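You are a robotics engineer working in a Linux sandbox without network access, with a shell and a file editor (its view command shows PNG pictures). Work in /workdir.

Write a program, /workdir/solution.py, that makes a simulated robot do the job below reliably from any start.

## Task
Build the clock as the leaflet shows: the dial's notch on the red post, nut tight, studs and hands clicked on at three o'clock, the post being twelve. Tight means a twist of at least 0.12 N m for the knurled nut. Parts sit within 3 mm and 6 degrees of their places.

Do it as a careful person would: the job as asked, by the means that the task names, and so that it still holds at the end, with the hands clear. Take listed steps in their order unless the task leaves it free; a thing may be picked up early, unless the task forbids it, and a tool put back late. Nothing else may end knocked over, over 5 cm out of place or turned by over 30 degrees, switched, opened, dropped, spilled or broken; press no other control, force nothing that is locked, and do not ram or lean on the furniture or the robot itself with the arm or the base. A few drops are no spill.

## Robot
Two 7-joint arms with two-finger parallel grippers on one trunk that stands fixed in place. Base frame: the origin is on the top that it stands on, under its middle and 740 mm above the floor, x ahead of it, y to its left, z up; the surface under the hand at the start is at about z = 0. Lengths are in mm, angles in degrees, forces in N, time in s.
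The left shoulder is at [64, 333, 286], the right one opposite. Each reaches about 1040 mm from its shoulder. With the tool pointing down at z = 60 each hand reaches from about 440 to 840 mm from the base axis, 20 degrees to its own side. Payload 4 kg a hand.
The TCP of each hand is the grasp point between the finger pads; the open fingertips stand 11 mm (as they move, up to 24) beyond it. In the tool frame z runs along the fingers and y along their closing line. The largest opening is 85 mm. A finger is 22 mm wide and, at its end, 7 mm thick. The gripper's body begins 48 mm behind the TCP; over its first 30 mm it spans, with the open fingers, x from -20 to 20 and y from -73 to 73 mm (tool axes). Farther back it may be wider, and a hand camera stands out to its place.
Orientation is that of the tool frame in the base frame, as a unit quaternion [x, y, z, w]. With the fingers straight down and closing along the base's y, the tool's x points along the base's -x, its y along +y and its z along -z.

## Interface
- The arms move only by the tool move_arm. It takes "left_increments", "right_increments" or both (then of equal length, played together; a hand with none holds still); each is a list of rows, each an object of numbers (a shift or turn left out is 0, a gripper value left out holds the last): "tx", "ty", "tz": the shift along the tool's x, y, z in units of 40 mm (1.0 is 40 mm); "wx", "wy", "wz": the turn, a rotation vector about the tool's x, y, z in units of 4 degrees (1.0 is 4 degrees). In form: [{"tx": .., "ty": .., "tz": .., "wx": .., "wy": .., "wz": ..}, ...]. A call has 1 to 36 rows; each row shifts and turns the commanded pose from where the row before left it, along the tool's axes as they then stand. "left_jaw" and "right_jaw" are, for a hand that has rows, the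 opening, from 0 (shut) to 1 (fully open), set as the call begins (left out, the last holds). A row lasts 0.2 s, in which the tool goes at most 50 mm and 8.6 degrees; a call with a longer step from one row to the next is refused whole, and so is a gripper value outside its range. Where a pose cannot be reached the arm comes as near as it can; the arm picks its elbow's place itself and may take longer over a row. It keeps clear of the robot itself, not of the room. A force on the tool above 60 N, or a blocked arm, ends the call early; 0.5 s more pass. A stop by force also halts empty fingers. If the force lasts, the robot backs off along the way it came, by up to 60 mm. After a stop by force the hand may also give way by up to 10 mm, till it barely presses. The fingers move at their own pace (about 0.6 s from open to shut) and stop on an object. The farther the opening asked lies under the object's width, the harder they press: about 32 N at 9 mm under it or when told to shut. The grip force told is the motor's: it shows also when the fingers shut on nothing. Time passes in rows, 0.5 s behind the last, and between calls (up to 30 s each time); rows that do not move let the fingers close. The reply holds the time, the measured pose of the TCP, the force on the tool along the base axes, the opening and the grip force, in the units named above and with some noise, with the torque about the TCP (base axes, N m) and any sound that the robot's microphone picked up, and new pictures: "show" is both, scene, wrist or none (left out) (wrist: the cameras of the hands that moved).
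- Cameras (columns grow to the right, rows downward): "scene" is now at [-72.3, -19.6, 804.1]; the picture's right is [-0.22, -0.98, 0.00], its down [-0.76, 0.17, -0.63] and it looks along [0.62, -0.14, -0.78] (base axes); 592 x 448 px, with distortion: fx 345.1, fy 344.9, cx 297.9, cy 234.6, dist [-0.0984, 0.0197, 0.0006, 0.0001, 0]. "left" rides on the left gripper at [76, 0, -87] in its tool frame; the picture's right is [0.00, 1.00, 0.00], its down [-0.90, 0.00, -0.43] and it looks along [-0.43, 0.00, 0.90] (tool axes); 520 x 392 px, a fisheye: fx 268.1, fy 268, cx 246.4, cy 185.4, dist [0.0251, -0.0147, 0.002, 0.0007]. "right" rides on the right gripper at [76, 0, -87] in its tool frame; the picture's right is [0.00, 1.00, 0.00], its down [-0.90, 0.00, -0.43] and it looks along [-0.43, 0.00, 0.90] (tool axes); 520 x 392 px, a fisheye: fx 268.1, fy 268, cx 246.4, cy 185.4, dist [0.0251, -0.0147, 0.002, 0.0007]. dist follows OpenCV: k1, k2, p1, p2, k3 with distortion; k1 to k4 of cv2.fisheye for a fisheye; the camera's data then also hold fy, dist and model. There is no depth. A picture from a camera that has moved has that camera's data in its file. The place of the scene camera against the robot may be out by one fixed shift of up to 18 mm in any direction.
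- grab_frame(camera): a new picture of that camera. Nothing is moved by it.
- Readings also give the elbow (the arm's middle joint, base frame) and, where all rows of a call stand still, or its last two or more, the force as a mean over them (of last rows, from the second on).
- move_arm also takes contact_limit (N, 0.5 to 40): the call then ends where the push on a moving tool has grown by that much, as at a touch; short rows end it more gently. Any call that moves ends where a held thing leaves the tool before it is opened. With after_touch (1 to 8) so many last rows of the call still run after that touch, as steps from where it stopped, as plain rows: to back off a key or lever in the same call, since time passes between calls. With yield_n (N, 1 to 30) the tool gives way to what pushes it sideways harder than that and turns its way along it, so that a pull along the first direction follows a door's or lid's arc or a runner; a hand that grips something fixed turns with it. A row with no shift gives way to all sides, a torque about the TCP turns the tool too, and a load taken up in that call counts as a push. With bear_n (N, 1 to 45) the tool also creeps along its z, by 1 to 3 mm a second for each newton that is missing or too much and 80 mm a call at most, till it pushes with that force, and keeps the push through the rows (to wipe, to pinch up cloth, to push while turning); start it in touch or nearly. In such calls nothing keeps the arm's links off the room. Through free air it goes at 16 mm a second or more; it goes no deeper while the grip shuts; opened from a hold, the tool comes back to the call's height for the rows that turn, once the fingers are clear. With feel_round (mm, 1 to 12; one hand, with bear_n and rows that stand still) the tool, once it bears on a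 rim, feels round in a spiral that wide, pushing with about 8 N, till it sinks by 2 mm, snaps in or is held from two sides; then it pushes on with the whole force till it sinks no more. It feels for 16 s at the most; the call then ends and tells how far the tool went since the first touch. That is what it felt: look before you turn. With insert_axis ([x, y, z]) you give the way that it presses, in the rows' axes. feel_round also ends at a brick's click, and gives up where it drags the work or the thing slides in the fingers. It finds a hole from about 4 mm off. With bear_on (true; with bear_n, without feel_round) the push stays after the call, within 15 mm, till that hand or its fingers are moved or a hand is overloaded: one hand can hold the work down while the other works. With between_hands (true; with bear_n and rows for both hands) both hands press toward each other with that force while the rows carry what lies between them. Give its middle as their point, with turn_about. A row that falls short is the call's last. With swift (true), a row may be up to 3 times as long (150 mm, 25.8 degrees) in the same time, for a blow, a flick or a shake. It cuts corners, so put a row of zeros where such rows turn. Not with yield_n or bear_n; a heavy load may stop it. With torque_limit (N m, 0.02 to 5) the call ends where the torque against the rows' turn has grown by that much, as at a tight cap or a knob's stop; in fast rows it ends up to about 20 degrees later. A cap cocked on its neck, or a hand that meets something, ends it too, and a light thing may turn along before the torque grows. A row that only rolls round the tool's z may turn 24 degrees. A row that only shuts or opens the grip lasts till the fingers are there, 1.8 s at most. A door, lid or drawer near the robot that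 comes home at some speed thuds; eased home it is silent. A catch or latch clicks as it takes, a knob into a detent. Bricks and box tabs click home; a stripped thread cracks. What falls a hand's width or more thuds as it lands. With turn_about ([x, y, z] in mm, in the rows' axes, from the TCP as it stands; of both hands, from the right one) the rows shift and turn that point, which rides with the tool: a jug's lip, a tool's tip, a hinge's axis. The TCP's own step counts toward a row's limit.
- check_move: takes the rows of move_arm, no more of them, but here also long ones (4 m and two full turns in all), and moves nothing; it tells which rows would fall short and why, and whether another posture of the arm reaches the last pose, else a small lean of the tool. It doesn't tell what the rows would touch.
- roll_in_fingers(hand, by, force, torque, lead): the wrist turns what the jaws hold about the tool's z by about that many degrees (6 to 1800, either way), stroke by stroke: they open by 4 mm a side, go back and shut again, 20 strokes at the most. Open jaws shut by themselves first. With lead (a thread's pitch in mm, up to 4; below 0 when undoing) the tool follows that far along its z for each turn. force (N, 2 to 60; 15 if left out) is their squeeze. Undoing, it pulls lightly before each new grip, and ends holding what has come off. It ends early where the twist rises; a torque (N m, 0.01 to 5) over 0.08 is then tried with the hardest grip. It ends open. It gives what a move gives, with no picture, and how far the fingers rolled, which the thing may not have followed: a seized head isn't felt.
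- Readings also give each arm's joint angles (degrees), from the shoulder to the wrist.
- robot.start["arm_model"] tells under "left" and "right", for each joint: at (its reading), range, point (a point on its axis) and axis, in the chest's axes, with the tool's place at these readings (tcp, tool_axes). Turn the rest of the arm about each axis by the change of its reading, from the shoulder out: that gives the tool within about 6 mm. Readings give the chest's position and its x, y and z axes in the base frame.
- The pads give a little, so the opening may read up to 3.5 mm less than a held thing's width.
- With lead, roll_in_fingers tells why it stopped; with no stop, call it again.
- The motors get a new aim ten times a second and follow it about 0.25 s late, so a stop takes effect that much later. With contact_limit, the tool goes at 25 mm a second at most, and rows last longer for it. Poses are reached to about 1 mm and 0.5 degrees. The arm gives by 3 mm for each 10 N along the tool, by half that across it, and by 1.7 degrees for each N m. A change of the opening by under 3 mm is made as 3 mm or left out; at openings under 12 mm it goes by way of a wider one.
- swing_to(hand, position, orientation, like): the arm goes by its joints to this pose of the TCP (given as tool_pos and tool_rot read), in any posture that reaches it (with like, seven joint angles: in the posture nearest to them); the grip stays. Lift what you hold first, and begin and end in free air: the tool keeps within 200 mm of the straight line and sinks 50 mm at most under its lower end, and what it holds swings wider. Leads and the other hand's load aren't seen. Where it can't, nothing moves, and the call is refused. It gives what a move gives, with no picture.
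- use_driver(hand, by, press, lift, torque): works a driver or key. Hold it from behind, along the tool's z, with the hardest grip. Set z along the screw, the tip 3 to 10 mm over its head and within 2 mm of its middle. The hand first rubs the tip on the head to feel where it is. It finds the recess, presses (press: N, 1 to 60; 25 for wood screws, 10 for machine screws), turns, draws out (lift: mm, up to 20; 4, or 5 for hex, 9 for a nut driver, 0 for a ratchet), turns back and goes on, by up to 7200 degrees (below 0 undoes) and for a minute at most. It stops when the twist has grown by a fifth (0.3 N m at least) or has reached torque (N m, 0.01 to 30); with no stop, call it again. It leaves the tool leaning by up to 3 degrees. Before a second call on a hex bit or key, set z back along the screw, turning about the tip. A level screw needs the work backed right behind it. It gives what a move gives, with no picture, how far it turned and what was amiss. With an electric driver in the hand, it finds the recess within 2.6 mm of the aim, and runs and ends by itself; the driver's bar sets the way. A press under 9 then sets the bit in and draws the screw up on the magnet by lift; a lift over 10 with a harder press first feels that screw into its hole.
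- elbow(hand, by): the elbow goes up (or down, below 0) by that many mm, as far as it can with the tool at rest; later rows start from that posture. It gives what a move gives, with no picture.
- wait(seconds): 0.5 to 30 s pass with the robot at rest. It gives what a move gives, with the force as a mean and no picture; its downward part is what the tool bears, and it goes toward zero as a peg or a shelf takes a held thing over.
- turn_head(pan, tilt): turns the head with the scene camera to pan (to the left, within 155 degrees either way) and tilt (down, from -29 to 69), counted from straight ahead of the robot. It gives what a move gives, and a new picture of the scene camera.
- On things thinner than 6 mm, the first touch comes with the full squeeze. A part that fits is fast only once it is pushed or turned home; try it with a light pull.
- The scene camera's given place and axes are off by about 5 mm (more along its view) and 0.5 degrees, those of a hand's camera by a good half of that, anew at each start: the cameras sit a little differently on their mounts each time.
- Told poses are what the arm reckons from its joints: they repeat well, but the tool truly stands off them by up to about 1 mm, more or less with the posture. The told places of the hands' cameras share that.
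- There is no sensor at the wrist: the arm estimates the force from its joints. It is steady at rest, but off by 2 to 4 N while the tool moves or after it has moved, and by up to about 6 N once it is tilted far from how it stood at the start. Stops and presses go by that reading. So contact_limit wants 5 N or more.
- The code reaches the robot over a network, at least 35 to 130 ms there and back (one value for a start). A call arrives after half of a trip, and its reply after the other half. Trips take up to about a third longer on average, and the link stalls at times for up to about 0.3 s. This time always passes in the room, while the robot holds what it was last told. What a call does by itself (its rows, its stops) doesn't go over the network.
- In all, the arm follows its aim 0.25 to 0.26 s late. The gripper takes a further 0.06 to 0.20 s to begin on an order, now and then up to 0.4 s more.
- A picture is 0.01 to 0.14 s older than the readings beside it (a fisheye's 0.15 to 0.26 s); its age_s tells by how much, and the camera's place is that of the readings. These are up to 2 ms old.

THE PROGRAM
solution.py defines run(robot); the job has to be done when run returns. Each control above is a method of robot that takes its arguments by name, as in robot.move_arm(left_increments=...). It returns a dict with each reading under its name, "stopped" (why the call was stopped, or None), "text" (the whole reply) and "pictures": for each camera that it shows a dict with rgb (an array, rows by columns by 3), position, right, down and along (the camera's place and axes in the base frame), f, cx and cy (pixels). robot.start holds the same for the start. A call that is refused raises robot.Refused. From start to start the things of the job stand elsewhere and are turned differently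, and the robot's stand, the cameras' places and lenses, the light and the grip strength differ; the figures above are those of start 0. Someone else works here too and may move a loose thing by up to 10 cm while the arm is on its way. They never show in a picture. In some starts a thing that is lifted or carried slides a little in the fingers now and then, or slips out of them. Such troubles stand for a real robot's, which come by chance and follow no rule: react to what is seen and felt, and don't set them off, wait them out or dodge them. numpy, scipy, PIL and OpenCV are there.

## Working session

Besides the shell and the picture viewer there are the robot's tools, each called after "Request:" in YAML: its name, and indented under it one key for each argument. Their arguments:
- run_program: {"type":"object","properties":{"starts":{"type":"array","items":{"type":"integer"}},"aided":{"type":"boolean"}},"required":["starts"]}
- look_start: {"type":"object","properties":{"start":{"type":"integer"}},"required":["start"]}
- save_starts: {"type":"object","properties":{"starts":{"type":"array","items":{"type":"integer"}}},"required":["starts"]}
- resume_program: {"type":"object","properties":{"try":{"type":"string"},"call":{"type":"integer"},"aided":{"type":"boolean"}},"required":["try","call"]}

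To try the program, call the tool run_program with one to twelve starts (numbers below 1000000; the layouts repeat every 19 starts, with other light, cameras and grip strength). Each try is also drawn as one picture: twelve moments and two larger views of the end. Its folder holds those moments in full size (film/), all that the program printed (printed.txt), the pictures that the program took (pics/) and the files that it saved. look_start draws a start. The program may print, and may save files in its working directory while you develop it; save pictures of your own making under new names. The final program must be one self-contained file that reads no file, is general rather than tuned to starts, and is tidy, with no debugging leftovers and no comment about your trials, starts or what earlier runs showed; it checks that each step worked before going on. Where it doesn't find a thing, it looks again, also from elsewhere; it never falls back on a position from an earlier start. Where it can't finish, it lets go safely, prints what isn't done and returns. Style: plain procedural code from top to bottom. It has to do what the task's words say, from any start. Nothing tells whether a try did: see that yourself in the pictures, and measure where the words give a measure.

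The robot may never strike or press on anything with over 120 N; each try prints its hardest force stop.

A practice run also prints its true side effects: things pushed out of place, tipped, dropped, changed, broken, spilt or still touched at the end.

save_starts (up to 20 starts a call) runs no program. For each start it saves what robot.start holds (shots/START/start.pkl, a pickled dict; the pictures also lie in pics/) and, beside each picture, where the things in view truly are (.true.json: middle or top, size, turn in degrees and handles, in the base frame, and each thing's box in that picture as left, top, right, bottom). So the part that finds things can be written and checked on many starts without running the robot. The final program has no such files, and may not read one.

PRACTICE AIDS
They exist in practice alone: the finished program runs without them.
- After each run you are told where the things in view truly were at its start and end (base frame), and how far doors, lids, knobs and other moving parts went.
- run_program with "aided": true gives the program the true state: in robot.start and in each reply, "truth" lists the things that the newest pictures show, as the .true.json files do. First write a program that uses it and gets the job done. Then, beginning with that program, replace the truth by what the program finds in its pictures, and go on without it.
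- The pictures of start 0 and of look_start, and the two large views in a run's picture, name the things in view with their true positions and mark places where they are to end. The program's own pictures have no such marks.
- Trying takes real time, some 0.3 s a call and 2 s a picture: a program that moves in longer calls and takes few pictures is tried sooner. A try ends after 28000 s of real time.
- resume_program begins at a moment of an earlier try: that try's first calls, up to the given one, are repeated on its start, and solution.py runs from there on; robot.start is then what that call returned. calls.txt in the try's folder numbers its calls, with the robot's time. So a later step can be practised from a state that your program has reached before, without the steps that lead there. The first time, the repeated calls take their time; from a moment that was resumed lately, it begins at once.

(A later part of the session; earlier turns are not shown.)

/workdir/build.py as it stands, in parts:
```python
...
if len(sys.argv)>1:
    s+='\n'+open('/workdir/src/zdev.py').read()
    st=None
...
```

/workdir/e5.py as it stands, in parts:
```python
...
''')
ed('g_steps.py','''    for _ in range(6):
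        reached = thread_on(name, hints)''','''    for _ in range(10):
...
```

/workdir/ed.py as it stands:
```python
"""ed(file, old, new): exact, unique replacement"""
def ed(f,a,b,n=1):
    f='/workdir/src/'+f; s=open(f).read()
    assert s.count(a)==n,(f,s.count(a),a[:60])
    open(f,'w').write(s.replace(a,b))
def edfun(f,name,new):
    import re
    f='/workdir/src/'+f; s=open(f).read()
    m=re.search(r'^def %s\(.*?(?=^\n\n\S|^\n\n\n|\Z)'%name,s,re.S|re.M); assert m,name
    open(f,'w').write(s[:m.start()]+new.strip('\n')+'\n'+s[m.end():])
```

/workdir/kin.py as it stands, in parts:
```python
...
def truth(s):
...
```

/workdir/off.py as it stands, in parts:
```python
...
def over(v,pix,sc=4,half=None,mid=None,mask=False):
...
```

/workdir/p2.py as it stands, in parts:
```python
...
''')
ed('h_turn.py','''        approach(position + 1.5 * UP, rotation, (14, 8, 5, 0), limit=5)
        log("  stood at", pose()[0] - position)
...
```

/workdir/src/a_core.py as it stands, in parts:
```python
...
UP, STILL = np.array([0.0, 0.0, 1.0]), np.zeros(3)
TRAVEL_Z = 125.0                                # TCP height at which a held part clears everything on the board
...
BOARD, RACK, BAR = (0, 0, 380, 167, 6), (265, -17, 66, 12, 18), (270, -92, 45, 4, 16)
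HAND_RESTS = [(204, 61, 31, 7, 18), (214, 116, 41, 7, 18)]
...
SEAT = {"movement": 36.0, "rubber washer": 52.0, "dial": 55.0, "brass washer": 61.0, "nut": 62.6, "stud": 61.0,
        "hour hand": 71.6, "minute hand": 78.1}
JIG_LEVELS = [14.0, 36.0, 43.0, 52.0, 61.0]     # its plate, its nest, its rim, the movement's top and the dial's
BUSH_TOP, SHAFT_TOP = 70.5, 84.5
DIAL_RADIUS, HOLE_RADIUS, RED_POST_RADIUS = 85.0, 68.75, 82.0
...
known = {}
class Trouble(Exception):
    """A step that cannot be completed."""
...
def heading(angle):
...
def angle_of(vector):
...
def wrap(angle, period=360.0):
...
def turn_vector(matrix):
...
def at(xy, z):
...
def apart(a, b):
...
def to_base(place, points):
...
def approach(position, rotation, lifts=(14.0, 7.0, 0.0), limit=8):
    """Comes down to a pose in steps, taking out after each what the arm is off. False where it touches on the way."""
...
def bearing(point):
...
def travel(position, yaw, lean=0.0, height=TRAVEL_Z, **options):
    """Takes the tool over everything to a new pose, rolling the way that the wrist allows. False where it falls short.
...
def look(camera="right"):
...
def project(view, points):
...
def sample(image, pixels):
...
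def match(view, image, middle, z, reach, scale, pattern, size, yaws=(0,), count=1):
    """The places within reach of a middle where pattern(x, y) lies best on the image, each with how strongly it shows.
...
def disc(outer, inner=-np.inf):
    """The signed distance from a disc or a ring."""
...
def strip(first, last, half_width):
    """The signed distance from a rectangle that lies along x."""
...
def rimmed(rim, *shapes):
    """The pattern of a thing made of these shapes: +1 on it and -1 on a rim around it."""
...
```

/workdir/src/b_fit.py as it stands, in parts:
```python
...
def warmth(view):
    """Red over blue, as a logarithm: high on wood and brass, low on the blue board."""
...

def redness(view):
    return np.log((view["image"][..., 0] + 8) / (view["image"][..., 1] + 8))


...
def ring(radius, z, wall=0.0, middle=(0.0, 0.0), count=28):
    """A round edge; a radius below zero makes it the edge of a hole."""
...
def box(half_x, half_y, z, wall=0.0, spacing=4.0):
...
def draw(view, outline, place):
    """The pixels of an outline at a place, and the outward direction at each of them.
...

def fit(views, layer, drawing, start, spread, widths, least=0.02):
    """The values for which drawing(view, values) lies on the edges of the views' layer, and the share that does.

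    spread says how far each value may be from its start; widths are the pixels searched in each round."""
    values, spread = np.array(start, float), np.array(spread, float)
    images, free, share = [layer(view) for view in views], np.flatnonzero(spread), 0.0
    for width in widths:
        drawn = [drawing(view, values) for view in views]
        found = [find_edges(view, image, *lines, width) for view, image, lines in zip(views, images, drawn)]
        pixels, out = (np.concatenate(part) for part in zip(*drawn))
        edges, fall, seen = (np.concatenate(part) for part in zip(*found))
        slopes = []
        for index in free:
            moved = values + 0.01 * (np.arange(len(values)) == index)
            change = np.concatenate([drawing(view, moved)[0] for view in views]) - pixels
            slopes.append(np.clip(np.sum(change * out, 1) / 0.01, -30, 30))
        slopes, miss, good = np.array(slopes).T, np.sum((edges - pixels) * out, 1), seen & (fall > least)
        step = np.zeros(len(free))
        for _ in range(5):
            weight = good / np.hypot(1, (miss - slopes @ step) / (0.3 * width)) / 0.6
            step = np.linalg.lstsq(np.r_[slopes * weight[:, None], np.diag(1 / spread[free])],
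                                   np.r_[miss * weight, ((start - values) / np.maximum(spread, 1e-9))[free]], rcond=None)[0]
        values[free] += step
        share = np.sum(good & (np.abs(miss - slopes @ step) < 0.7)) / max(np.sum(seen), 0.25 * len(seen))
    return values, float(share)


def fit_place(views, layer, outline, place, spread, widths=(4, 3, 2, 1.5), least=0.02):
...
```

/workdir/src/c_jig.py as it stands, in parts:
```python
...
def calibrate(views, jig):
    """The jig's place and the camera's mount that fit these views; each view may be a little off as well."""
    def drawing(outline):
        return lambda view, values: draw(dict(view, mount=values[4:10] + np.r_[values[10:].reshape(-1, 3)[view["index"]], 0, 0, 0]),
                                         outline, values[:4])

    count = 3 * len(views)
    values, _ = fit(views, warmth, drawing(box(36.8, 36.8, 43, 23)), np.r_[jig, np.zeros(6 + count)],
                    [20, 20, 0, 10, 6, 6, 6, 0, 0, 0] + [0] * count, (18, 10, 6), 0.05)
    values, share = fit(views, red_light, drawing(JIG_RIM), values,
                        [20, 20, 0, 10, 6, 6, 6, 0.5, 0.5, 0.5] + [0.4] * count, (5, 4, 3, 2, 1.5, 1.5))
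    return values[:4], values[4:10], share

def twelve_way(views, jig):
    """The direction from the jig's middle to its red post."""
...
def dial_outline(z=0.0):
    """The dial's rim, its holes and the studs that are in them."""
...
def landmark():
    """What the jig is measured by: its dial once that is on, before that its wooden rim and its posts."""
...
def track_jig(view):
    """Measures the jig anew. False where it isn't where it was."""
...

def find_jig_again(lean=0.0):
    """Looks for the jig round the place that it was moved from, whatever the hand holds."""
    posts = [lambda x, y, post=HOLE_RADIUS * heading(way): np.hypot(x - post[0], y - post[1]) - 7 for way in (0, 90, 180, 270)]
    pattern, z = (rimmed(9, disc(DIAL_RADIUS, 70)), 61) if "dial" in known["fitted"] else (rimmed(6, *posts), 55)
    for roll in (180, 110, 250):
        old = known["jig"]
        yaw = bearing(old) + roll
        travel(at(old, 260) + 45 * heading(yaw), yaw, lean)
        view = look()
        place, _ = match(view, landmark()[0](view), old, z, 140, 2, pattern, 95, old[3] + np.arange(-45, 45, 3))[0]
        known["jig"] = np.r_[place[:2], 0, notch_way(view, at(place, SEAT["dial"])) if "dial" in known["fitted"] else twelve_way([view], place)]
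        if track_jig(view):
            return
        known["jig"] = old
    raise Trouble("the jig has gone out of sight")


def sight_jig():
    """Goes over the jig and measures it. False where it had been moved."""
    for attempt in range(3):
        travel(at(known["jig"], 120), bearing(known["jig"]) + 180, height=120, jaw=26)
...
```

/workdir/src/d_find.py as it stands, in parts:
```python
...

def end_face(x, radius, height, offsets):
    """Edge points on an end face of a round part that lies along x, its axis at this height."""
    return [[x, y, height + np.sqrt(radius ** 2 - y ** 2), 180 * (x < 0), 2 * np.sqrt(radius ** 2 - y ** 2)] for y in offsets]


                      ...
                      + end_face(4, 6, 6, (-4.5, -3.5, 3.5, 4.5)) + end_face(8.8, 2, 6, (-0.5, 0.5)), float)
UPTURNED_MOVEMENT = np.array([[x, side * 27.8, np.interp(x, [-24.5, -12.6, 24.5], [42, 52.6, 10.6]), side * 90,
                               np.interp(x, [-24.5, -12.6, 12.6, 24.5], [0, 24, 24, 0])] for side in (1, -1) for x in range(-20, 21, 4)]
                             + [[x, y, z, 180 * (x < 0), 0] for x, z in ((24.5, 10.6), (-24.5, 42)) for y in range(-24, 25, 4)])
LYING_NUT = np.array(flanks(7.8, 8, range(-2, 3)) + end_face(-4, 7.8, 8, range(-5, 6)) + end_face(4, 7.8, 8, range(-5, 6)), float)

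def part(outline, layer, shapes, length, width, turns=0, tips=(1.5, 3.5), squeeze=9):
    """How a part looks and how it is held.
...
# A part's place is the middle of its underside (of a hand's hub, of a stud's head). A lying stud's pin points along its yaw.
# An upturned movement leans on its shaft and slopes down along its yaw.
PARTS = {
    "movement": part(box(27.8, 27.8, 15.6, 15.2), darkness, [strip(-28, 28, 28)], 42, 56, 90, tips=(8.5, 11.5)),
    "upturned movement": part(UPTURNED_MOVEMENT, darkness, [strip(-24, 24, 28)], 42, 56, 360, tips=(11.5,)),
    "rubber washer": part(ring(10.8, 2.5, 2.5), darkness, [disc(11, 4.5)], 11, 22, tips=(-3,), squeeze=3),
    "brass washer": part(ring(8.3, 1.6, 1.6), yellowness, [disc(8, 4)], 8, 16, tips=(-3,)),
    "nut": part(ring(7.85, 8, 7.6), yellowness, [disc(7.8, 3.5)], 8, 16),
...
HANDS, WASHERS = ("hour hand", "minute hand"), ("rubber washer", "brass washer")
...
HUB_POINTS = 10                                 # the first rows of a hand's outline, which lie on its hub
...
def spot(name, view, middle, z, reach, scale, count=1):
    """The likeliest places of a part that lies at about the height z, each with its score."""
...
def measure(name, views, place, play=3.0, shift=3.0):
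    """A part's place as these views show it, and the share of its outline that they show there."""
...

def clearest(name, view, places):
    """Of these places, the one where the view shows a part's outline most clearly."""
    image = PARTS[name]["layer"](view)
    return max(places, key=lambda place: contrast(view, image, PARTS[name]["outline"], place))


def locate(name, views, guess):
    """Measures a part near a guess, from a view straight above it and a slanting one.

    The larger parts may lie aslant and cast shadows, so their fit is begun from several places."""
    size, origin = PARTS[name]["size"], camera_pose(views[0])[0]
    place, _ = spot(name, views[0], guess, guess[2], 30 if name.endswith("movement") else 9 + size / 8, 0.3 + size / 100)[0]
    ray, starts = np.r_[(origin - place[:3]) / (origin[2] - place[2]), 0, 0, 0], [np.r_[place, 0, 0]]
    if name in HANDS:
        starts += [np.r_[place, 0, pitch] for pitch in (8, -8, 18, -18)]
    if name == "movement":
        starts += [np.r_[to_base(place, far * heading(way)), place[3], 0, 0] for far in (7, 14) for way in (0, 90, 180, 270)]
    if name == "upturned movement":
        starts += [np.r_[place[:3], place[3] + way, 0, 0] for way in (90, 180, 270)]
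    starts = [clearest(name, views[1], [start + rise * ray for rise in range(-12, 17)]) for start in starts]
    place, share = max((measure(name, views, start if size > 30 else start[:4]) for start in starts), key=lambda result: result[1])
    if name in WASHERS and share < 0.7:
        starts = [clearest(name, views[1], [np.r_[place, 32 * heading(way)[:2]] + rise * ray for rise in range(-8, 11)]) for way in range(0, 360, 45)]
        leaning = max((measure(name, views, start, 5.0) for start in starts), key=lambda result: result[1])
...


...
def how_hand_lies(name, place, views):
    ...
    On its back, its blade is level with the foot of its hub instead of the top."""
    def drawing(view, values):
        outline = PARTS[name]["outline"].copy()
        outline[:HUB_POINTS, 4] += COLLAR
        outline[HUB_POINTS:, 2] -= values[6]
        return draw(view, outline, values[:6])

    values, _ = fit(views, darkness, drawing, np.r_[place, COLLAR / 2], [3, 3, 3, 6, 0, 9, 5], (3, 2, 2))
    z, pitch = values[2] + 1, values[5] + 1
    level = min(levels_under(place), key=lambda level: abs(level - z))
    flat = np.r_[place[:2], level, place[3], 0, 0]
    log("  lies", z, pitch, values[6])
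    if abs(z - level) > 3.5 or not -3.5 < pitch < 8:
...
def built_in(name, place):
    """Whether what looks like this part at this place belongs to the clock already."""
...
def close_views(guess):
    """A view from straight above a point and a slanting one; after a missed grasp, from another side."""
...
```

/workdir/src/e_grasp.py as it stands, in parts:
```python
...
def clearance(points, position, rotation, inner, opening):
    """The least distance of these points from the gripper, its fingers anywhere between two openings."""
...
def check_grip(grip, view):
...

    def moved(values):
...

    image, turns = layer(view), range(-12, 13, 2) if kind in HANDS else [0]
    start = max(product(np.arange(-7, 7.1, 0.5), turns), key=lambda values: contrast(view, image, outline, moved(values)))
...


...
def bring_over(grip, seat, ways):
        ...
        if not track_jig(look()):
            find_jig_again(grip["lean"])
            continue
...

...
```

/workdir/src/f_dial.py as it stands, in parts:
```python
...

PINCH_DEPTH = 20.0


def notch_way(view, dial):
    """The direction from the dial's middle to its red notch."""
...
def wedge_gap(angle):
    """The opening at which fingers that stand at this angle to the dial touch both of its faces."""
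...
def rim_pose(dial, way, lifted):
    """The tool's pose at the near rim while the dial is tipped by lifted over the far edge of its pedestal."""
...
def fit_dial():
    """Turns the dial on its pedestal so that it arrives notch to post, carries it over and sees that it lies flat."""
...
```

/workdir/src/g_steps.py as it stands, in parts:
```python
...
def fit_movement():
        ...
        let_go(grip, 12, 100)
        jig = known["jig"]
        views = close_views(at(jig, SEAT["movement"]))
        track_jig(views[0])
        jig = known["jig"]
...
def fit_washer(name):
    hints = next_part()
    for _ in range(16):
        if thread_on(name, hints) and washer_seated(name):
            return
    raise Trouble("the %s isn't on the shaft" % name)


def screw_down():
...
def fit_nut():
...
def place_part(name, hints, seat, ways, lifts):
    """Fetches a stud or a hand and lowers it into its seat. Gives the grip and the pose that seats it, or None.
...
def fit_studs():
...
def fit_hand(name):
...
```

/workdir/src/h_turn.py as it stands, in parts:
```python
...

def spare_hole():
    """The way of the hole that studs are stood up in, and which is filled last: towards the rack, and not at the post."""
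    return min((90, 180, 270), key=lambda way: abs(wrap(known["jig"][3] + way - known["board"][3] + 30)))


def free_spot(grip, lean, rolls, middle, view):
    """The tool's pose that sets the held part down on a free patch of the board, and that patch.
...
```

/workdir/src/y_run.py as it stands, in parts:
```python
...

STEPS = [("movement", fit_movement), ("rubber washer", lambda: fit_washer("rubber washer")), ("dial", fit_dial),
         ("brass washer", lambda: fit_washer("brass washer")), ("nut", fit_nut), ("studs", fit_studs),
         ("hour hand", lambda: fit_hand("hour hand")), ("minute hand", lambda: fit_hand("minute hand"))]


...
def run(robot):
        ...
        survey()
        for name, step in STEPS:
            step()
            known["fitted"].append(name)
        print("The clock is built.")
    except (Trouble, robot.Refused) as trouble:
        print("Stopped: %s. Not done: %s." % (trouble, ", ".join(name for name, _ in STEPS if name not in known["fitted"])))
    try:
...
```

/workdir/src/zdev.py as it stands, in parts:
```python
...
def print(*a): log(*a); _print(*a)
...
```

View /workdir/v/a.png

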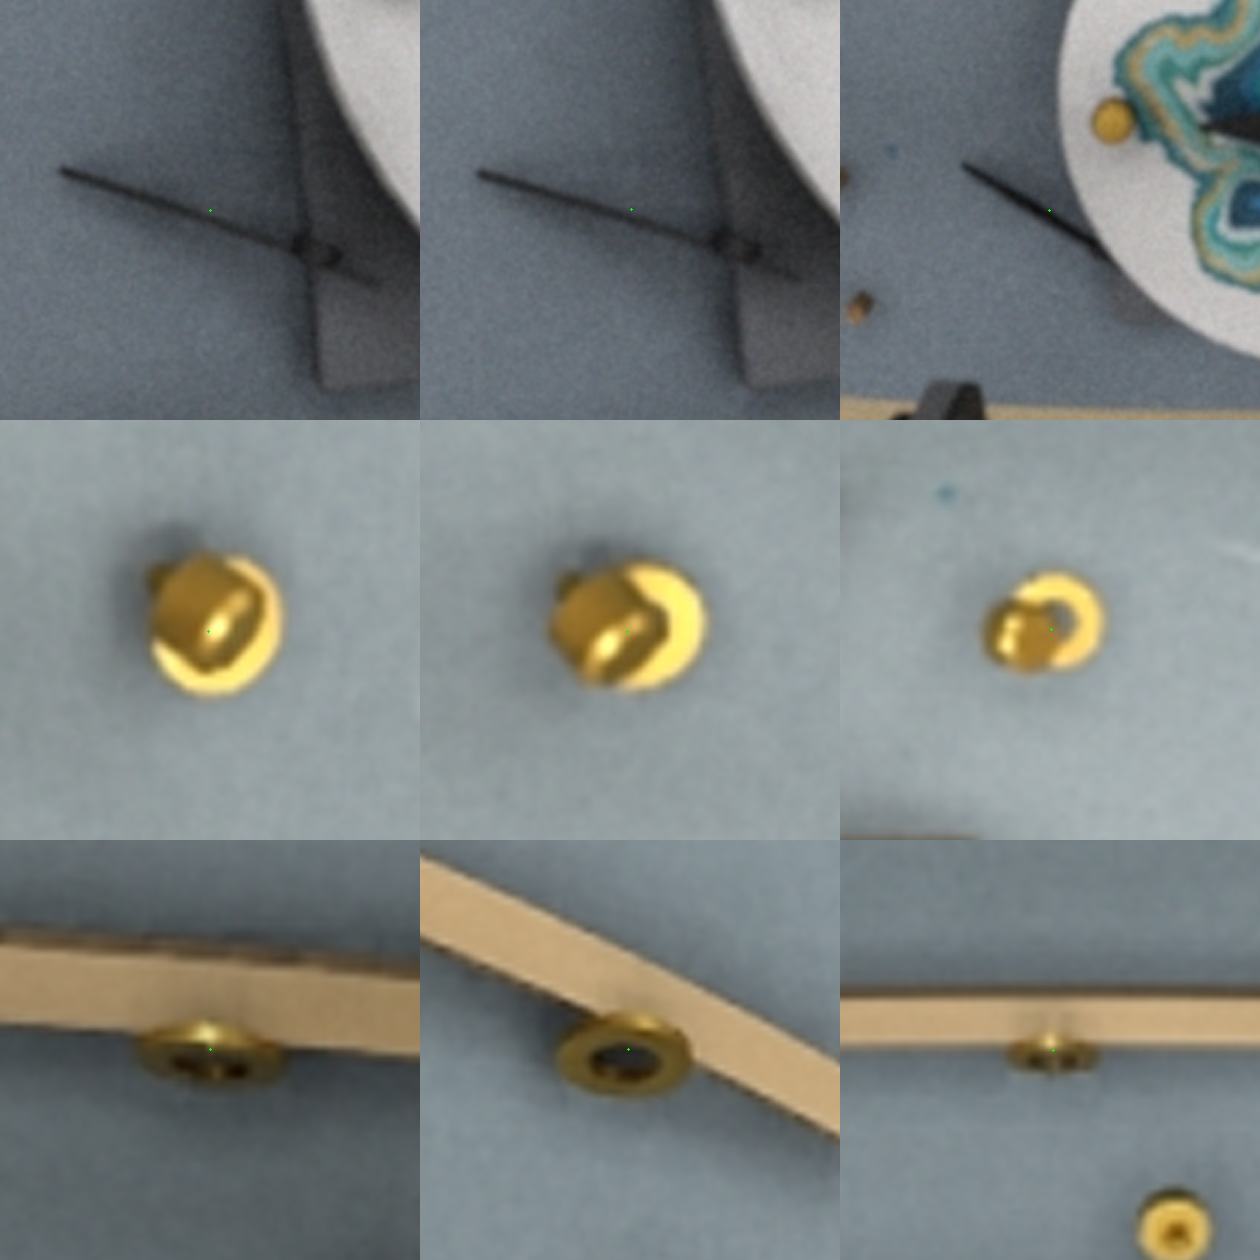

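```bash
cd /workdir; python - <<'E'
from ed import *
edfun('h_turn.py','spare_hole','''
def spare_hole():
    """The way of the empty hole that studs are stood up in, and which is filled last: towards the rack, and not at the post."""
    empty = [way for way in (90, 180, 270) if way not in known["studded"]] or [0]
    return min(empty, key=lambda way: abs(wrap(known["jig"][3] + way - known["board"][3] + 30)))
''')
ed('g_steps.py','''    for _ in range(16):
        placed = place_part("stud", hints''','''    for _ in range(16):
        if known["clicks"] > len(known["studded"]):     # a stud has clicked in where it was only stood up
            known["studded"].append(spare_hole())
        if way in known["studded"]:
            return
        placed = place_part("stud", hints''')
E
cat > jumps.py <<'E'
import re,glob,sys,numpy as np
for R in sorted(glob.glob('runs/'+sys.argv[1])):
    try: L=open(R+'/truth.txt').read().splitlines()
    except Exception: continue
    last={}; out=[]
    for l in L:
        n=int(l.split(':')[0][4:]); cur={}
        for m in re.finditer(r'([a-z ]+) \[(.*?)\] y(\S+) t(\d+)',l.split(':',1)[1]):
            cur.setdefault(m.group(1).strip(),[]).append(np.array([float(x) for x in m.group(2).split(',')]))
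        for k,ps in cur.items():
            if k=='hour stud': continue
            p=ps[0]
            if k in last and np.linalg.norm(p-last[k])>8 and abs(p[2]-last[k][2])<14 and max(p[2],last[k][2])<45: out.append((n,k,last[k].tolist(),p.tolist()))
            last[k]=p
    if out: print(R,out[:3])
E
python jumps.py '0[0-4][0-7]_*' | cut -c1-260 | tail -30
```

```text
runs/020_start12 [(42, 'brass washer', [522.0, -108.0, 17.0], [503.0, -133.0, 13.0])]
runs/023_start48 [(26, 'poured dial', [770.0, -508.0, 39.0], [645.0, -476.0, 35.0])]
runs/023_start54 [(11, 'clock movement', [629.0, -284.0, 30.0], [579.0, -324.0, 30.0])]
runs/024_start47 [(34, 'brass washer', [562.0, -140.0, 13.0], [568.0, -134.0, 7.0])]
runs/025_start49 [(12, 'clock movement', [790.0, -312.0, 30.0], [726.0, -291.0, 30.0])]
runs/026_start47 [(32, 'brass washer', [557.0, -143.0, 17.0], [645.0, -262.0, 7.0])]
runs/027_start55 [(12, 'clock movement', [619.0, -204.0, 30.0], [500.0, -254.0, 23.0])]
runs/027_start56 [(12, 'clock movement', [395.0, -189.0, 30.0], [568.0, -187.0, 36.0])]
runs/027_start57 [(12, 'clock movement', [527.0, -117.0, 30.0], [514.0, -72.0, 23.0])]
runs/027_start58 [(13, 'clock movement', [368.0, -83.0, 30.0], [532.0, -215.0, 30.0]), (26, 'rubber washer', [522.0, -108.0, 17.0], [490.0, -216.0, 7.0])]
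runs/027_start59 [(12, 'clock movement', [660.0, -218.0, 30.0], [457.0, -150.0, 42.0]), (25, 'rubber washer', [506.0, -80.0, 17.0], [453.0, -183.0, 7.0])]
runs/027_start61 [(12, 'clock movement', [680.0, -309.0, 30.0], [537.0, -342.0, 36.0]), (25, 'rubber washer', [557.0, -214.0, 17.0], [567.0, -281.0, 7.0])]
runs/031_start47 [(32, 'brass washer', [557.0, -143.0, 17.0], [709.0, -240.0, 7.0]), (41, 'brass washer', [705.0, -238.0, 7.0], [672.0, -223.0, 7.0])]
runs/032_start47 [(32, 'brass washer', [557.0, -143.0, 17.0], [708.0, -239.0, 7.0])]
runs/033_start55 [(12, 'clock movement', [619.0, -204.0, 30.0], [502.0, -184.0, 42.0]), (26, 'rubber washer', [536.0, -111.0, 17.0], [463.0, -271.0, 12.0])]
runs/033_start56 [(12, 'clock movement', [395.0, -189.0, 30.0], [568.0, -176.0, 37.0]), (32, 'rubber washer', [559.0, -142.0, 17.0], [552.0, -212.0, 7.0])]
runs/033_start57 [(12, 'clock movement', [527.0, -117.0, 30.0], [464.0, -95.0, 37.0]), (25, 'rubber washer', [498.0, -69.0, 17.0], [440.0, -188.0, 7.0])]
runs/033_start58 [(12, 'clock movement', [368.0, -83.0, 30.0], [525.0, -162.0, 37.0]), (26, 'rubber washer', [522.0, -108.0, 17.0], [489.0, -220.0, 7.0]), (44, 'brass washer', [486.0, -72.0, 17.0], [488.0, -197.0, 19.0])]
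runs/033_start59 [(12, 'clock movement', [660.0, -218.0, 30.0], [458.0, -152.0, 42.0]), (26, 'rubber washer', [506.0, -80.0, 17.0], [451.0, -186.0, 7.0]), (48, 'brass washer', [471.0, -44.0, 17.0], [487.0, -190.0, 7.0])]
runs/033_start61 [(26, 'rubber washer', [557.0, -214.0, 17.0], [560.0, -296.0, 7.0]), (31, 'rubber washer', [560.0, -296.0, 7.0], [573.0, -327.0, 7.0]), (48, 'brass washer', [522.0, -178.0, 17.0], [567.0, -290.0, 7.0])]
runs/036_start62 [(11, 'clock movement', [718.0, -252.0, 30.0], [666.0, -210.0, 30.0])]
runs/037_start55 [(20, 'rubber washer', [536.0, -111.0, 17.0], [541.0, -126.0, 14.0])]
runs/037_start56 [(27, 'rubber washer', [557.0, -143.0, 17.0], [577.0, -145.0, 12.0])]
runs/037_start57 [(20, 'rubber washer', [498.0, -69.0, 17.0], [489.0, -92.0, 7.0]), (24, 'rubber washer', [489.0, -92.0, 7.0], [520.0, -148.0, 7.0]), (30, 'rubber washer', [520.0, -148.0, 7.0], [532.0, -179.0, 11.0])]
runs/037_start58 [(21, 'rubber washer', [522.0, -108.0, 17.0], [542.0, -131.0, 7.0]), (25, 'rubber washer', [542.0, -131.0, 7.0], [549.0, -142.0, 7.0]), (34, 'rubber washer', [549.0, -141.0, 7.0], [568.0, -192.0, 7.0])]
runs/037_start59 [(20, 'rubber washer', [506.0, -80.0, 17.0], [512.0, -89.0, 17.0]), (25, 'rubber washer', [512.0, -89.0, 17.0], [530.0, -185.0, 7.0]), (43, 'brass washer', [471.0, -44.0, 17.0], [487.0, -83.0, 7.0])]
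runs/037_start61 [(20, 'rubber washer', [557.0, -214.0, 17.0], [581.0, -250.0, 7.0]), (24, 'rubber washer', [581.0, -250.0, 7.0], [593.0, -251.0, 7.0]), (32, 'rubber washer', [592.0, -253.0, 7.0], [602.0, -253.0, 7.0])]
runs/044_start91 [(40, 'knurled nut', [491.0, -259.0, 10.0], [539.0, -231.0, 10.0]), (82, 'hour hand', [442.0, -245.0, 21.0], [465.0, -232.0, 9.0])]
runs/047_start101 [(40, 'knurled nut', [522.0, -245.0, 10.0], [510.0, -331.0, 10.0]), (41, 'knurled nut', [510.0, -331.0, 10.0], [508.0, -343.0, 10.0])]
runs/047_start108 [(26, 'poured dial', [775.0, -520.0, 39.0], [771.0, -529.0, 39.0]), (96, 'minute hand', [397.0, -277.0, 21.0], [441.0, -310.0, 8.0])]
```

```bash
cd /workdir; for f in src/[a-y]_*.py; do awk -v f=$(basename $f) 'length($0)>130 && $0 !~ /^ *log\(/ {print f":"NR": "$0}' $f; done; python final.py
```

```text
a_core.py:232:     return not stopped and np.linalg.norm(position - poses[-1][0]) < 6 and np.linalg.norm(turn_vector(rotation.T @ poses[-1][1])) < 3
b_fit.py:79:     return np.sum((sample(image, pixels - 1.5 * out) - sample(image, pixels + 1.5 * out))[seen]) / max(np.sum(seen), len(seen) / 2)
c_jig.py:3: JIG_RIM = np.vstack([box(36.8, 36.8, 43)] + [ring(7, 55, middle=HOLE_RADIUS * heading(a)[:2], count=16) for a in (0, 90, 180, 270)])
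c_jig.py:12:         return 2 * (strip(-380, 380, 167)(x, y) < 0) - (strip(-410, 410, 197)(x, y) < 0).astype(int) - (strip(-340, 340, 127)(x, y) < 0)
c_jig.py:18:         place, score = match(view, -np.clip(warmth(view), -0.8, 0.8), [650, -300], BOARD[4], 500, 7, pattern, 460, np.arange(46, 226, 2))[0]
c_jig.py:54:         place, _ = match(view, np.clip(warmth(view), -0.3, 0.5), known["board"], 43, 330, 3, rimmed(19, strip(-35, 35, 35)), 78, np.arange(0, 90, 5))[0]
c_jig.py:71:         return lambda view, values: draw(dict(view, mount=values[4:10] + np.r_[values[10:].reshape(-1, 3)[view["index"]], 0, 0, 0]),
c_jig.py:85:     reds = [sum(sample(redness(view), project(view, at(jig, 62) + RED_POST_RADIUS * heading(way))[None])[0] for view in views) for way in ways]
c_jig.py:120:         known["jig"] = np.r_[place[:2], 0, notch_way(view, at(place, SEAT["dial"])) if "dial" in known["fitted"] else twelve_way([view], place)]
d_find.py:23:                                np.interp(x, [-24.5, -12.6, 12.6, 24.5], [0, 24, 24, 0])] for side in (1, -1) for x in range(-20, 21, 4)]
d_find.py:51:     "hour hand": part(hand_outline(45, 24, 5.5), darkness, [disc(6), strip(-16, 42, 3.5), strip(14, 32, 5)], 42, 12, 360, tips=(1.2,)),
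d_find.py:99:     place, share = max((measure(name, views, start if size > 30 else start[:4]) for start in starts), key=lambda result: result[1])
d_find.py:101:         starts = [clearest(name, views[1], [np.r_[place, 32 * heading(way)[:2]] + rise * ray for rise in range(-8, 11)]) for way in range(0, 360, 45)]
d_find.py:134:     found += [(kind, *locate(kind, views, to_base(place, [0.7 * PARTS[kind]["size"], 0, 0]))) for kind, place, _ in found if kind in HANDS]
d_find.py:141:     levels = [top for x, y, half_x, half_y, top in [BOARD, RACK, BAR] + HAND_RESTS if abs(u - x) < half_x + 4 and abs(v - y) < half_y + 4]
d_find.py:182:     return any(apart(origin + (place[:3] - origin) * (origin[2] - z) / (origin[2] - place[2]), known["jig"]) < radius for z in (50, 70))
d_find.py:189:         return "hour hand" in known["fitted"] and abs(x) < 8 and -60 < y < 25 and abs(wrap(place[3] - known["jig"][3] + 90, 180)) < 15
d_find.py:201:         peaks += [(place, score) for place, score in spot(name, view, known["jig"], z, reach, scale, 8) if not built_in(name, place)]
d_find.py:245:             if kind.endswith(name) and share > (0.4 if name == "stud" else 0.45) and not (name in ("stud", "minute hand") and built_in(name, place)):
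e_grasp.py:17:         on_jig += [ring(DIAL_RADIUS, 61, count=120)] + [ring(6, 69, middle=HOLE_RADIUS * heading(way)[:2]) for way in known["studded"]]
e_grasp.py:158:         outline = outline[HUB_POINTS:] if kind in HANDS else outline[np.abs(np.cos(np.radians(outline[:, 3] - grip["yaw"]))) > 0.7]
e_grasp.py:167:     values, share = fit([view], layer, lambda view, values: draw(view, outline, moved(values)), start, [3, 6 * (kind in HANDS)], (3, 2, 2))
e_grasp.py:189:     aside = at(jig, TRAVEL_Z) + (min(far, 170) * heading(angle_of(here - jig[:3])) if far > 100 else 170 * heading(known["board"][3]))
f_dial.py:20:         place, _ = fit_place([view], brightness, ring(84.7, 6, 6, count=72), np.r_[at(place, guess[2]), 0], [10, 10, 0, 0], (8, 4))
f_dial.py:66:         return min(clearance(obstacles, *rim_pose(dial, way, lifted), 0, wedge_gap(40 - 2 * lifted) + 8) for lifted in (0, 10, 20))
f_dial.py:135:     dial, share = fit_place(views, brightness, dial_outline(), np.r_[dial[:3], notch_way(views[0], dial), dial[4:]], [3, 3, 3, 5, 3, 3])
g_steps.py:41:         body, share = fit_place(views, darkness, box(28.3, 28.3, 16, 9), np.r_[at(jig, SEAT["movement"] + 2), jig[3]], [3, 3, 4, 4], (7, 4, 3, 2))
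g_steps.py:62:         approach(position + (last - SEAT[name]) * UP, rotation, np.array([SHAFT_TOP + 9, SHAFT_TOP + 3, 79.5, 72.5, last]) - last, limit=5)
g_steps.py:135:     """Pushes down step by step, giving way sideways, until something clicks, the force is too much or the tool is at its lowest."""
h_turn.py:37:     A hand or a movement that stays level is laid so that there is room to swing it over; one that is swung lands on its far end."""
y_run.py:36:     known.update(robot=robot, reply=robot.start, clicks=0, counted=0, fitted=[], studded=[], mount={"right": np.zeros(6), "scene": np.zeros(6)})
unused top: set()
1657 lines; longest 152
```

```bash
cd /workdir; python - <<'E'
from ed import *
ed('a_core.py','''    return not stopped and np.linalg.norm(position - poses[-1][0]) < 6 and np.linalg.norm(turn_vector(rotation.T @ poses[-1][1])) < 3
''','''    goal, goal_rotation = poses[-1]
    return not stopped and np.linalg.norm(position - goal) < 6 and np.linalg.norm(turn_vector(rotation.T @ goal_rotation)) < 3
''')
ed('b_fit.py','''    return np.sum((sample(image, pixels - 1.5 * out) - sample(image, pixels + 1.5 * out))[seen]) / max(np.sum(seen), len(seen) / 2)
''','''    fall = sample(image, pixels - 1.5 * out) - sample(image, pixels + 1.5 * out)
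    return np.sum(fall[seen]) / max(np.sum(seen), len(seen) / 2)
''')
ed('c_jig.py','''JIG_RIM = np.vstack([box(36.8, 36.8, 43)] + [ring(7, 55, middle=HOLE_RADIUS * heading(a)[:2], count=16) for a in (0, 90, 180, 270)])
''','''POSTS = [HOLE_RADIUS * heading(way)[:2] for way in (0, 90, 180, 270)]
JIG_RIM = np.vstack([box(36.8, 36.8, 43)] + [ring(7, 55, middle=post, count=16) for post in POSTS])
''')
ed('c_jig.py','''        return 2 * (strip(-380, 380, 167)(x, y) < 0) - (strip(-410, 410, 197)(x, y) < 0).astype(int) - (strip(-340, 340, 127)(x, y) < 0)
''','''        distance = strip(-BOARD[2], BOARD[2], BOARD[3])(x, y)
        return 2 * (distance < 0) - (distance < 30) - (distance < -40)
''')
ed('c_jig.py','''        place, score = match(view, -np.clip(warmth(view), -0.8, 0.8), [650, -300], BOARD[4], 500, 7, pattern, 460, np.arange(46, 226, 2))[0]
''','''        blueness = -np.clip(warmth(view), -0.8, 0.8)
        place, score = match(view, blueness, [650, -300], BOARD[4], 500, 7, pattern, 460, np.arange(46, 226, 2))[0]
''')
ed('c_jig.py','''        place, _ = match(view, np.clip(warmth(view), -0.3, 0.5), known["board"], 43, 330, 3, rimmed(19, strip(-35, 35, 35)), 78, np.arange(0, 90, 5))[0]
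''','''        place, _ = match(view, woodiness(view), known["board"], 43, 330, 3, rimmed(19, strip(-35, 35, 35)), 78, range(0, 90, 5))[0]
''')
ed('c_jig.py','np.clip(warmth(view), -0.3, 0.5)','woodiness(view)')
ed('a_core.py','''def redness(view):''','''def woodiness(view):
    return np.clip(warmth(view), -0.3, 0.5)


def redness(view):''')
ed('c_jig.py','''    def drawing(outline):
        return lambda view, values: draw(dict(view, mount=values[4:10] + np.r_[values[10:].reshape(-1, 3)[view["index"]], 0, 0, 0]),
                                         outline, values[:4])

    count = 3 * len(views)
    values, _ = fit(views, warmth, drawing(box(36.8, 36.8, 43, 23)), np.r_[jig, np.zeros(6 + count)],
                    [20, 20, 0, 10, 6, 6, 6, 0, 0, 0] + [0] * count, (18, 10, 6), 0.05)
    values, share = fit(views, red_light, drawing(JIG_RIM), values,
                        [20, 20, 0, 10, 6, 6, 6, 0.5, 0.5, 0.5] + [0.4] * count, (5, 4, 3, 2, 1.5, 1.5))
''','''    def drawing(view, values):
        mount = values[4:10] + np.r_[values[10:].reshape(-1, 3)[view["index"]], 0, 0, 0]
        return draw(dict(view, mount=mount), outline, values[:4])

    count, outline = 3 * len(views), box(36.8, 36.8, 43, 23)
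    values, _ = fit(views, warmth, drawing, np.r_[jig, np.zeros(6 + count)],
                    [20, 20, 0, 10, 6, 6, 6, 0, 0, 0] + [0] * count, (18, 10, 6), 0.05)
    outline = JIG_RIM
    values, share = fit(views, red_light, drawing, values,
                        [20, 20, 0, 10, 6, 6, 6, 0.5, 0.5, 0.5] + [0.4] * count, (5, 4, 3, 2, 1.5, 1.5))
''')
ed('c_jig.py','''    reds = [sum(sample(redness(view), project(view, at(jig, 62) + RED_POST_RADIUS * heading(way))[None])[0] for view in views) for way in ways]
''','''    points = np.array([at(jig, 62) + RED_POST_RADIUS * heading(way) for way in ways])
    reds = sum(sample(redness(view), project(view, points)) for view in views)
''')
edfun('c_jig.py','find_jig_again','''
def find_jig_again(lean=0.0):
    """Looks for the jig round the place that it was moved from, whatever the hand holds."""
    def posts(x, y):
        return np.min([np.hypot(x - post[0], y - post[1]) for post in POSTS], 0) - 7

    old, with_dial = known["jig"], "dial" in known["fitted"]
    pattern, z = (rimmed(9, disc(DIAL_RADIUS, 70)), 61) if with_dial else (rimmed(6, posts), 55)
    for roll in (180, 110, 250):
        yaw = bearing(old) + roll
        travel(at(old, 260) + 45 * heading(yaw), yaw, lean)
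        view = look()
        place, _ = match(view, landmark()[0](view), old, z, 140, 2, pattern, 95, old[3] + np.arange(-45, 45, 3))[0]
        twelve = notch_way(view, at(place, SEAT["dial"])) if with_dial else twelve_way([view], place)
        known["jig"] = np.r_[place[:2], 0, twelve]
        if track_jig(view):
            return
        known["jig"] = old
    raise Trouble("the jig has gone out of sight")
''')
ed('d_find.py','''UPTURNED_MOVEMENT = np.array([[x, side * 27.8, np.interp(x, [-24.5, -12.6, 24.5], [42, 52.6, 10.6]), side * 90,
                               np.interp(x, [-24.5, -12.6, 12.6, 24.5], [0, 24, 24, 0])] for side in (1, -1) for x in range(-20, 21, 4)]
                             + [[x, y, z, 180 * (x < 0), 0] for x, z in ((24.5, 10.6), (-24.5, 42)) for y in range(-24, 25, 4)])
''','')
ed('d_find.py','''def end_face(x, radius''','''def upturned_movement_outline():
    """The outline of a movement that lies on its shaft and one edge, sloping down along x."""
    corners, tops, depths = [-24.5, -12.6, 12.6, 24.5], [42, 52.6, 24.1, 10.6], [0, 24, 24, 0]
    sides = [[x, side * 27.8, np.interp(x, corners, tops), side * 90, np.interp(x, corners, depths)]
             for side in (1, -1) for x in range(-20, 21, 4)]
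    ends = [[corners[end], y, tops[end], way, 0] for end, way in ((3, 0), (0, 180)) for y in range(-24, 25, 4)]
    return np.array(sides + ends)


def end_face(x, radius''')
ed('d_find.py','part(UPTURNED_MOVEMENT,','part(upturned_movement_outline(),')
ed('d_find.py','''# An upturned movement leans on its shaft and slopes down along its yaw.
''','')
ed('d_find.py','''strip(14, 32, 5)], 42, 12, 360, tips=(1.2,)),''','''strip(14, 32, 5)],
                      42, 12, 360, tips=(1.2,)),''')
ed('d_find.py','''    place, share = max((measure(name, views, start if size > 30 else start[:4]) for start in starts), key=lambda result: result[1])
''','''    place, share = best_of([measure(name, views, start if size > 30 else start[:4]) for start in starts])
''')
ed('d_find.py','''        starts = [clearest(name, views[1], [np.r_[place, 32 * heading(way)[:2]] + rise * ray for rise in range(-8, 11)]) for way in range(0, 360, 45)]
        leaning = max((measure(name, views, start, 5.0) for start in starts), key=lambda result: result[1])
''','''        starts = [np.r_[place, 32 * heading(way)[:2]] for way in range(0, 360, 45)]
        starts = [clearest(name, views[1], [start + rise * ray for rise in range(-8, 11)]) for start in starts]
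        leaning = best_of([measure(name, views, start, 5.0) for start in starts])
''')
ed('d_find.py','''def clearest(name, view, places):''','''def best_of(results):
    """Of these results, the first one whose last entry is highest."""
    return results[int(np.argmax([result[-1] for result in results]))]


def clearest(name, view, places):''')
ed('d_find.py','''    found += [(kind, *locate(kind, views, to_base(place, [0.7 * PARTS[kind]["size"], 0, 0]))) for kind, place, _ in found if kind in HANDS]
    return max(found, key=lambda entry: entry[2] * (entry[0] != "movement" or np.hypot(*entry[1][4:]) < 38))
''','''    if name in HANDS:
        found += [(kind, *locate(kind, views, to_base(place, [0.7 * PARTS[kind]["size"], 0, 0]))) for kind, place, _ in found]
    return best_of([(kind, place, share) for kind, place, share in found if kind != "movement" or np.hypot(*place[4:]) < 38])
''')
ed('d_find.py','''    levels = [top for x, y, half_x, half_y, top in [BOARD, RACK, BAR] + HAND_RESTS if abs(u - x) < half_x + 4 and abs(v - y) < half_y + 4]
    return levels + [0] * bool(abs(u) > BOARD[2] - 4 or abs(v) > BOARD[3] - 4) + JIG_LEVELS * (apart(place, known["jig"]) < 125)
''','''    levels = [top for x, y, half_x, half_y, top in [BOARD, RACK, BAR] + HAND_RESTS
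              if abs(u - x) < half_x + 4 and abs(v - y) < half_y + 4]
    if abs(u) > BOARD[2] - 4 or abs(v) > BOARD[3] - 4:
        levels.append(0)
    return levels + JIG_LEVELS if apart(place, known["jig"]) < 125 else levels
''')
ed('d_find.py','''    return any(apart(origin + (place[:3] - origin) * (origin[2] - z) / (origin[2] - place[2]), known["jig"]) < radius for z in (50, 70))
''','''    ray = (place[:3] - origin) / (origin[2] - place[2])
    return any(apart(origin + ray * (origin[2] - z), known["jig"]) < radius for z in (50, 70))
''')
ed('d_find.py','''        return "hour hand" in known["fitted"] and abs(x) < 8 and -60 < y < 25 and abs(wrap(place[3] - known["jig"][3] + 90, 180)) < 15
''','''        off_three = wrap(place[3] - known["jig"][3] + 90, 180)
        return "hour hand" in known["fitted"] and abs(x) < 8 and -60 < y < 25 and abs(off_three) < 15
''')
ed('d_find.py','''        peaks += [(place, score) for place, score in spot(name, view, known["jig"], z, reach, scale, 8) if not built_in(name, place)]
''','''        peaks += [peak for peak in spot(name, view, known["jig"], z, reach, scale, 8) if not built_in(name, peak[0])]
''')
ed('d_find.py','''            if kind.endswith(name) and share > (0.4 if name == "stud" else 0.45) and not (name in ("stud", "minute hand") and built_in(name, place)):
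''','''            fitted = name in ("stud", "minute hand") and built_in(name, place)
            if kind.endswith(name) and share > (0.4 if name == "stud" else 0.45) and not fitted:
''')
ed('e_grasp.py','''        on_jig += [ring(DIAL_RADIUS, 61, count=120)] + [ring(6, 69, middle=HOLE_RADIUS * heading(way)[:2]) for way in known["studded"]]
''','''        on_jig += [ring(DIAL_RADIUS, 61, count=120)]
        on_jig += [ring(6, 69, middle=HOLE_RADIUS * heading(way)[:2]) for way in known["studded"]]
''')
ed('e_grasp.py','''        outline = outline[HUB_POINTS:] if kind in HANDS else outline[np.abs(np.cos(np.radians(outline[:, 3] - grip["yaw"]))) > 0.7]
''','''        between_fingers = np.abs(np.cos(np.radians(outline[:, 3] - grip["yaw"]))) > 0.7
        outline = outline[HUB_POINTS:] if kind in HANDS else outline[between_fingers]
''')
ed('e_grasp.py','''    image, turns = layer(view), range''','''    def drawing(view, values):
        return draw(view, outline, moved(values))

    image, turns = layer(view), range''')
ed('e_grasp.py','lambda view, values: draw(view, outline, moved(values)), start','drawing, start')
ed('e_grasp.py','''    aside = at(jig, TRAVEL_Z) + (min(far, 170) * heading(angle_of(here - jig[:3])) if far > 100 else 170 * heading(known["board"][3]))
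''','''    way, distance = (angle_of(here - jig[:3]), min(far, 170)) if far > 100 else (known["board"][3], 170)
    aside = at(jig, TRAVEL_Z) + distance * heading(way)
''')
ed('f_dial.py','ring(84.7, 6, 6, count=72)','DIAL_RIM',2)
ed('f_dial.py','''PINCH_DEPTH = 20.0
''','''DIAL_RIM = ring(84.7, 6, 6, count=72)
PINCH_DEPTH = 20.0                              # how far the fingers reach in over the rim
''')
ed('f_dial.py','''        return min(clearance(obstacles, *rim_pose(dial, way, lifted), 0, wedge_gap(40 - 2 * lifted) + 8) for lifted in (0, 10, 20))
''','''        return min(clearance(obstacles, *rim_pose(dial, way, lifted), 0, wedge_gap(40 - 2 * lifted) + 8)
                   for lifted in (0, 10, 20))
''')
ed('f_dial.py','''    dial, share = fit_place(views, brightness, dial_outline(), np.r_[dial[:3], notch_way(views[0], dial), dial[4:]], [3, 3, 3, 5, 3, 3])
''','''    dial[3] = notch_way(views[0], dial)
    dial, share = fit_place(views, brightness, dial_outline(), dial, [3, 3, 3, 5, 3, 3])
''')
ed('g_steps.py','''        jig = known["jig"]
        views = close_views(at(jig, SEAT["movement"]))
''','''        views = close_views(at(known["jig"], SEAT["movement"]))
''')
ed('g_steps.py','''        body, share = fit_place(views, darkness, box(28.3, 28.3, 16, 9), np.r_[at(jig, SEAT["movement"] + 2), jig[3]], [3, 3, 4, 4], (7, 4, 3, 2))
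''','''        body = np.r_[at(jig, SEAT["movement"] + 2), jig[3]]
        body, share = fit_place(views, darkness, box(28.3, 28.3, 16, 9), body, [3, 3, 4, 4], (7, 4, 3, 2))
''')
ed('g_steps.py','''        approach(position + (last - SEAT[name]) * UP, rotation, np.array([SHAFT_TOP + 9, SHAFT_TOP + 3, 79.5, 72.5, last]) - last, limit=5)
''','''        heights = np.array([SHAFT_TOP + 9, SHAFT_TOP + 3, 79.5, 72.5, last])
        approach(position + (last - SEAT[name]) * UP, rotation, heights - last, limit=5)
''')
ed('g_steps.py','''"""Pushes down step by step, giving way sideways, until something clicks, the force is too much or the tool is at its lowest."""''','''"""Pushes down in steps, giving way sideways, until a click, too much force or the tool's lowest height."""''')
ed('h_turn.py','''    A hand or a movement that stays level is laid so that there is room to swing it over; one that is swung lands on its far end."""''','''    A hand or a movement that stays level is laid so that there is room to swing it over.
    One that is swung lands on its far end."""''')
ed('y_run.py','''STEPS = [("movement", fit_movement), ("rubber washer", lambda: fit_washer("rubber washer")), ("dial", fit_dial),
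         ("brass washer", lambda: fit_washer("brass washer")), ("nut", fit_nut), ("studs", fit_studs),
         ("hour hand", lambda: fit_hand("hour hand")), ("minute hand", lambda: fit_hand("minute hand"))]
''','''ORDER = ("movement", "rubber washer", "dial", "brass washer", "nut", "studs", "hour hand", "minute hand")


def fit_part(name):
    """Does one step of the leaflet and checks it."""
    if name == "movement":
        fit_movement()
    elif name in WASHERS:
        fit_washer(name)
    elif name == "dial":
        fit_dial()
    elif name == "nut":
        fit_nut()
    elif name == "studs":
        fit_studs()
    else:
        fit_hand(name)
''')
ed('y_run.py','''fitted=[], studded=[], mount={"right": np.zeros(6), "scene": np.zeros(6)})
''','''fitted=[], studded=[])
    known["mount"] = {camera: np.zeros(6) for camera in ("right", "scene")}
''')
ed('y_run.py','''        for name, step in STEPS:
            step()
''','''        for name in ORDER:
            fit_part(name)
''')
ed('y_run.py','for name, _ in STEPS if','for name in ORDER if')
open('src/zdev.py','a').write('STEPS = [(n, lambda n=n: fit_part(n)) for n in ORDER]\n')
E
python final.py; for f in src/[a-y]_*.py; do awk -v f=$(basename $f) 'length($0)>130 && $0 !~ /^ *log\(/ {print f":"NR": "length($0)}' $f; done; python build.py full.py
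```

```text
unused top: set()
measure_board unused set() unknown {'woodiness'}
find_jig unused set() unknown {'woodiness'}
1662 lines; longest 150
c_jig.py:57: 131
c_jig.py:74: 132
c_jig.py:88: 143
c_jig.py:123: 144
d_find.py:23: 136
d_find.py:51: 135
d_find.py:99: 131
d_find.py:101: 150
d_find.py:134: 139
d_find.py:141: 138
d_find.py:182: 136
d_find.py:189: 134
d_find.py:201: 133
d_find.py:245: 149
e_grasp.py:17: 135
e_grasp.py:158: 131
e_grasp.py:167: 139
e_grasp.py:189: 134
f_dial.py:20: 131
f_dial.py:66: 131
f_dial.py:135: 136
g_steps.py:41: 146
g_steps.py:62: 139
g_steps.py:135: 132
h_turn.py:37: 132
y_run.py:36: 144
Traceback (most recent call last):
  File "<stdin>", line 26, in <module>
  File "/workdir/ed.py", line 4, in ed
    assert s.count(a)==n,(f,s.count(a),a[:60])
           ^^^^^^^^^^^^^
AssertionError: ('/workdir/src/a_core.py', 0, 'def redness(view):')
```

```bash
cd /tmp/bash_jobs.$UID/; ls -t | head -3; ls $(ls -t | sed -n 2p); grep -l "upturned_movement_outline" */* 2>/dev/null | head
```

```text
d8f1dbb3035f
d8f1dbb3035f
```

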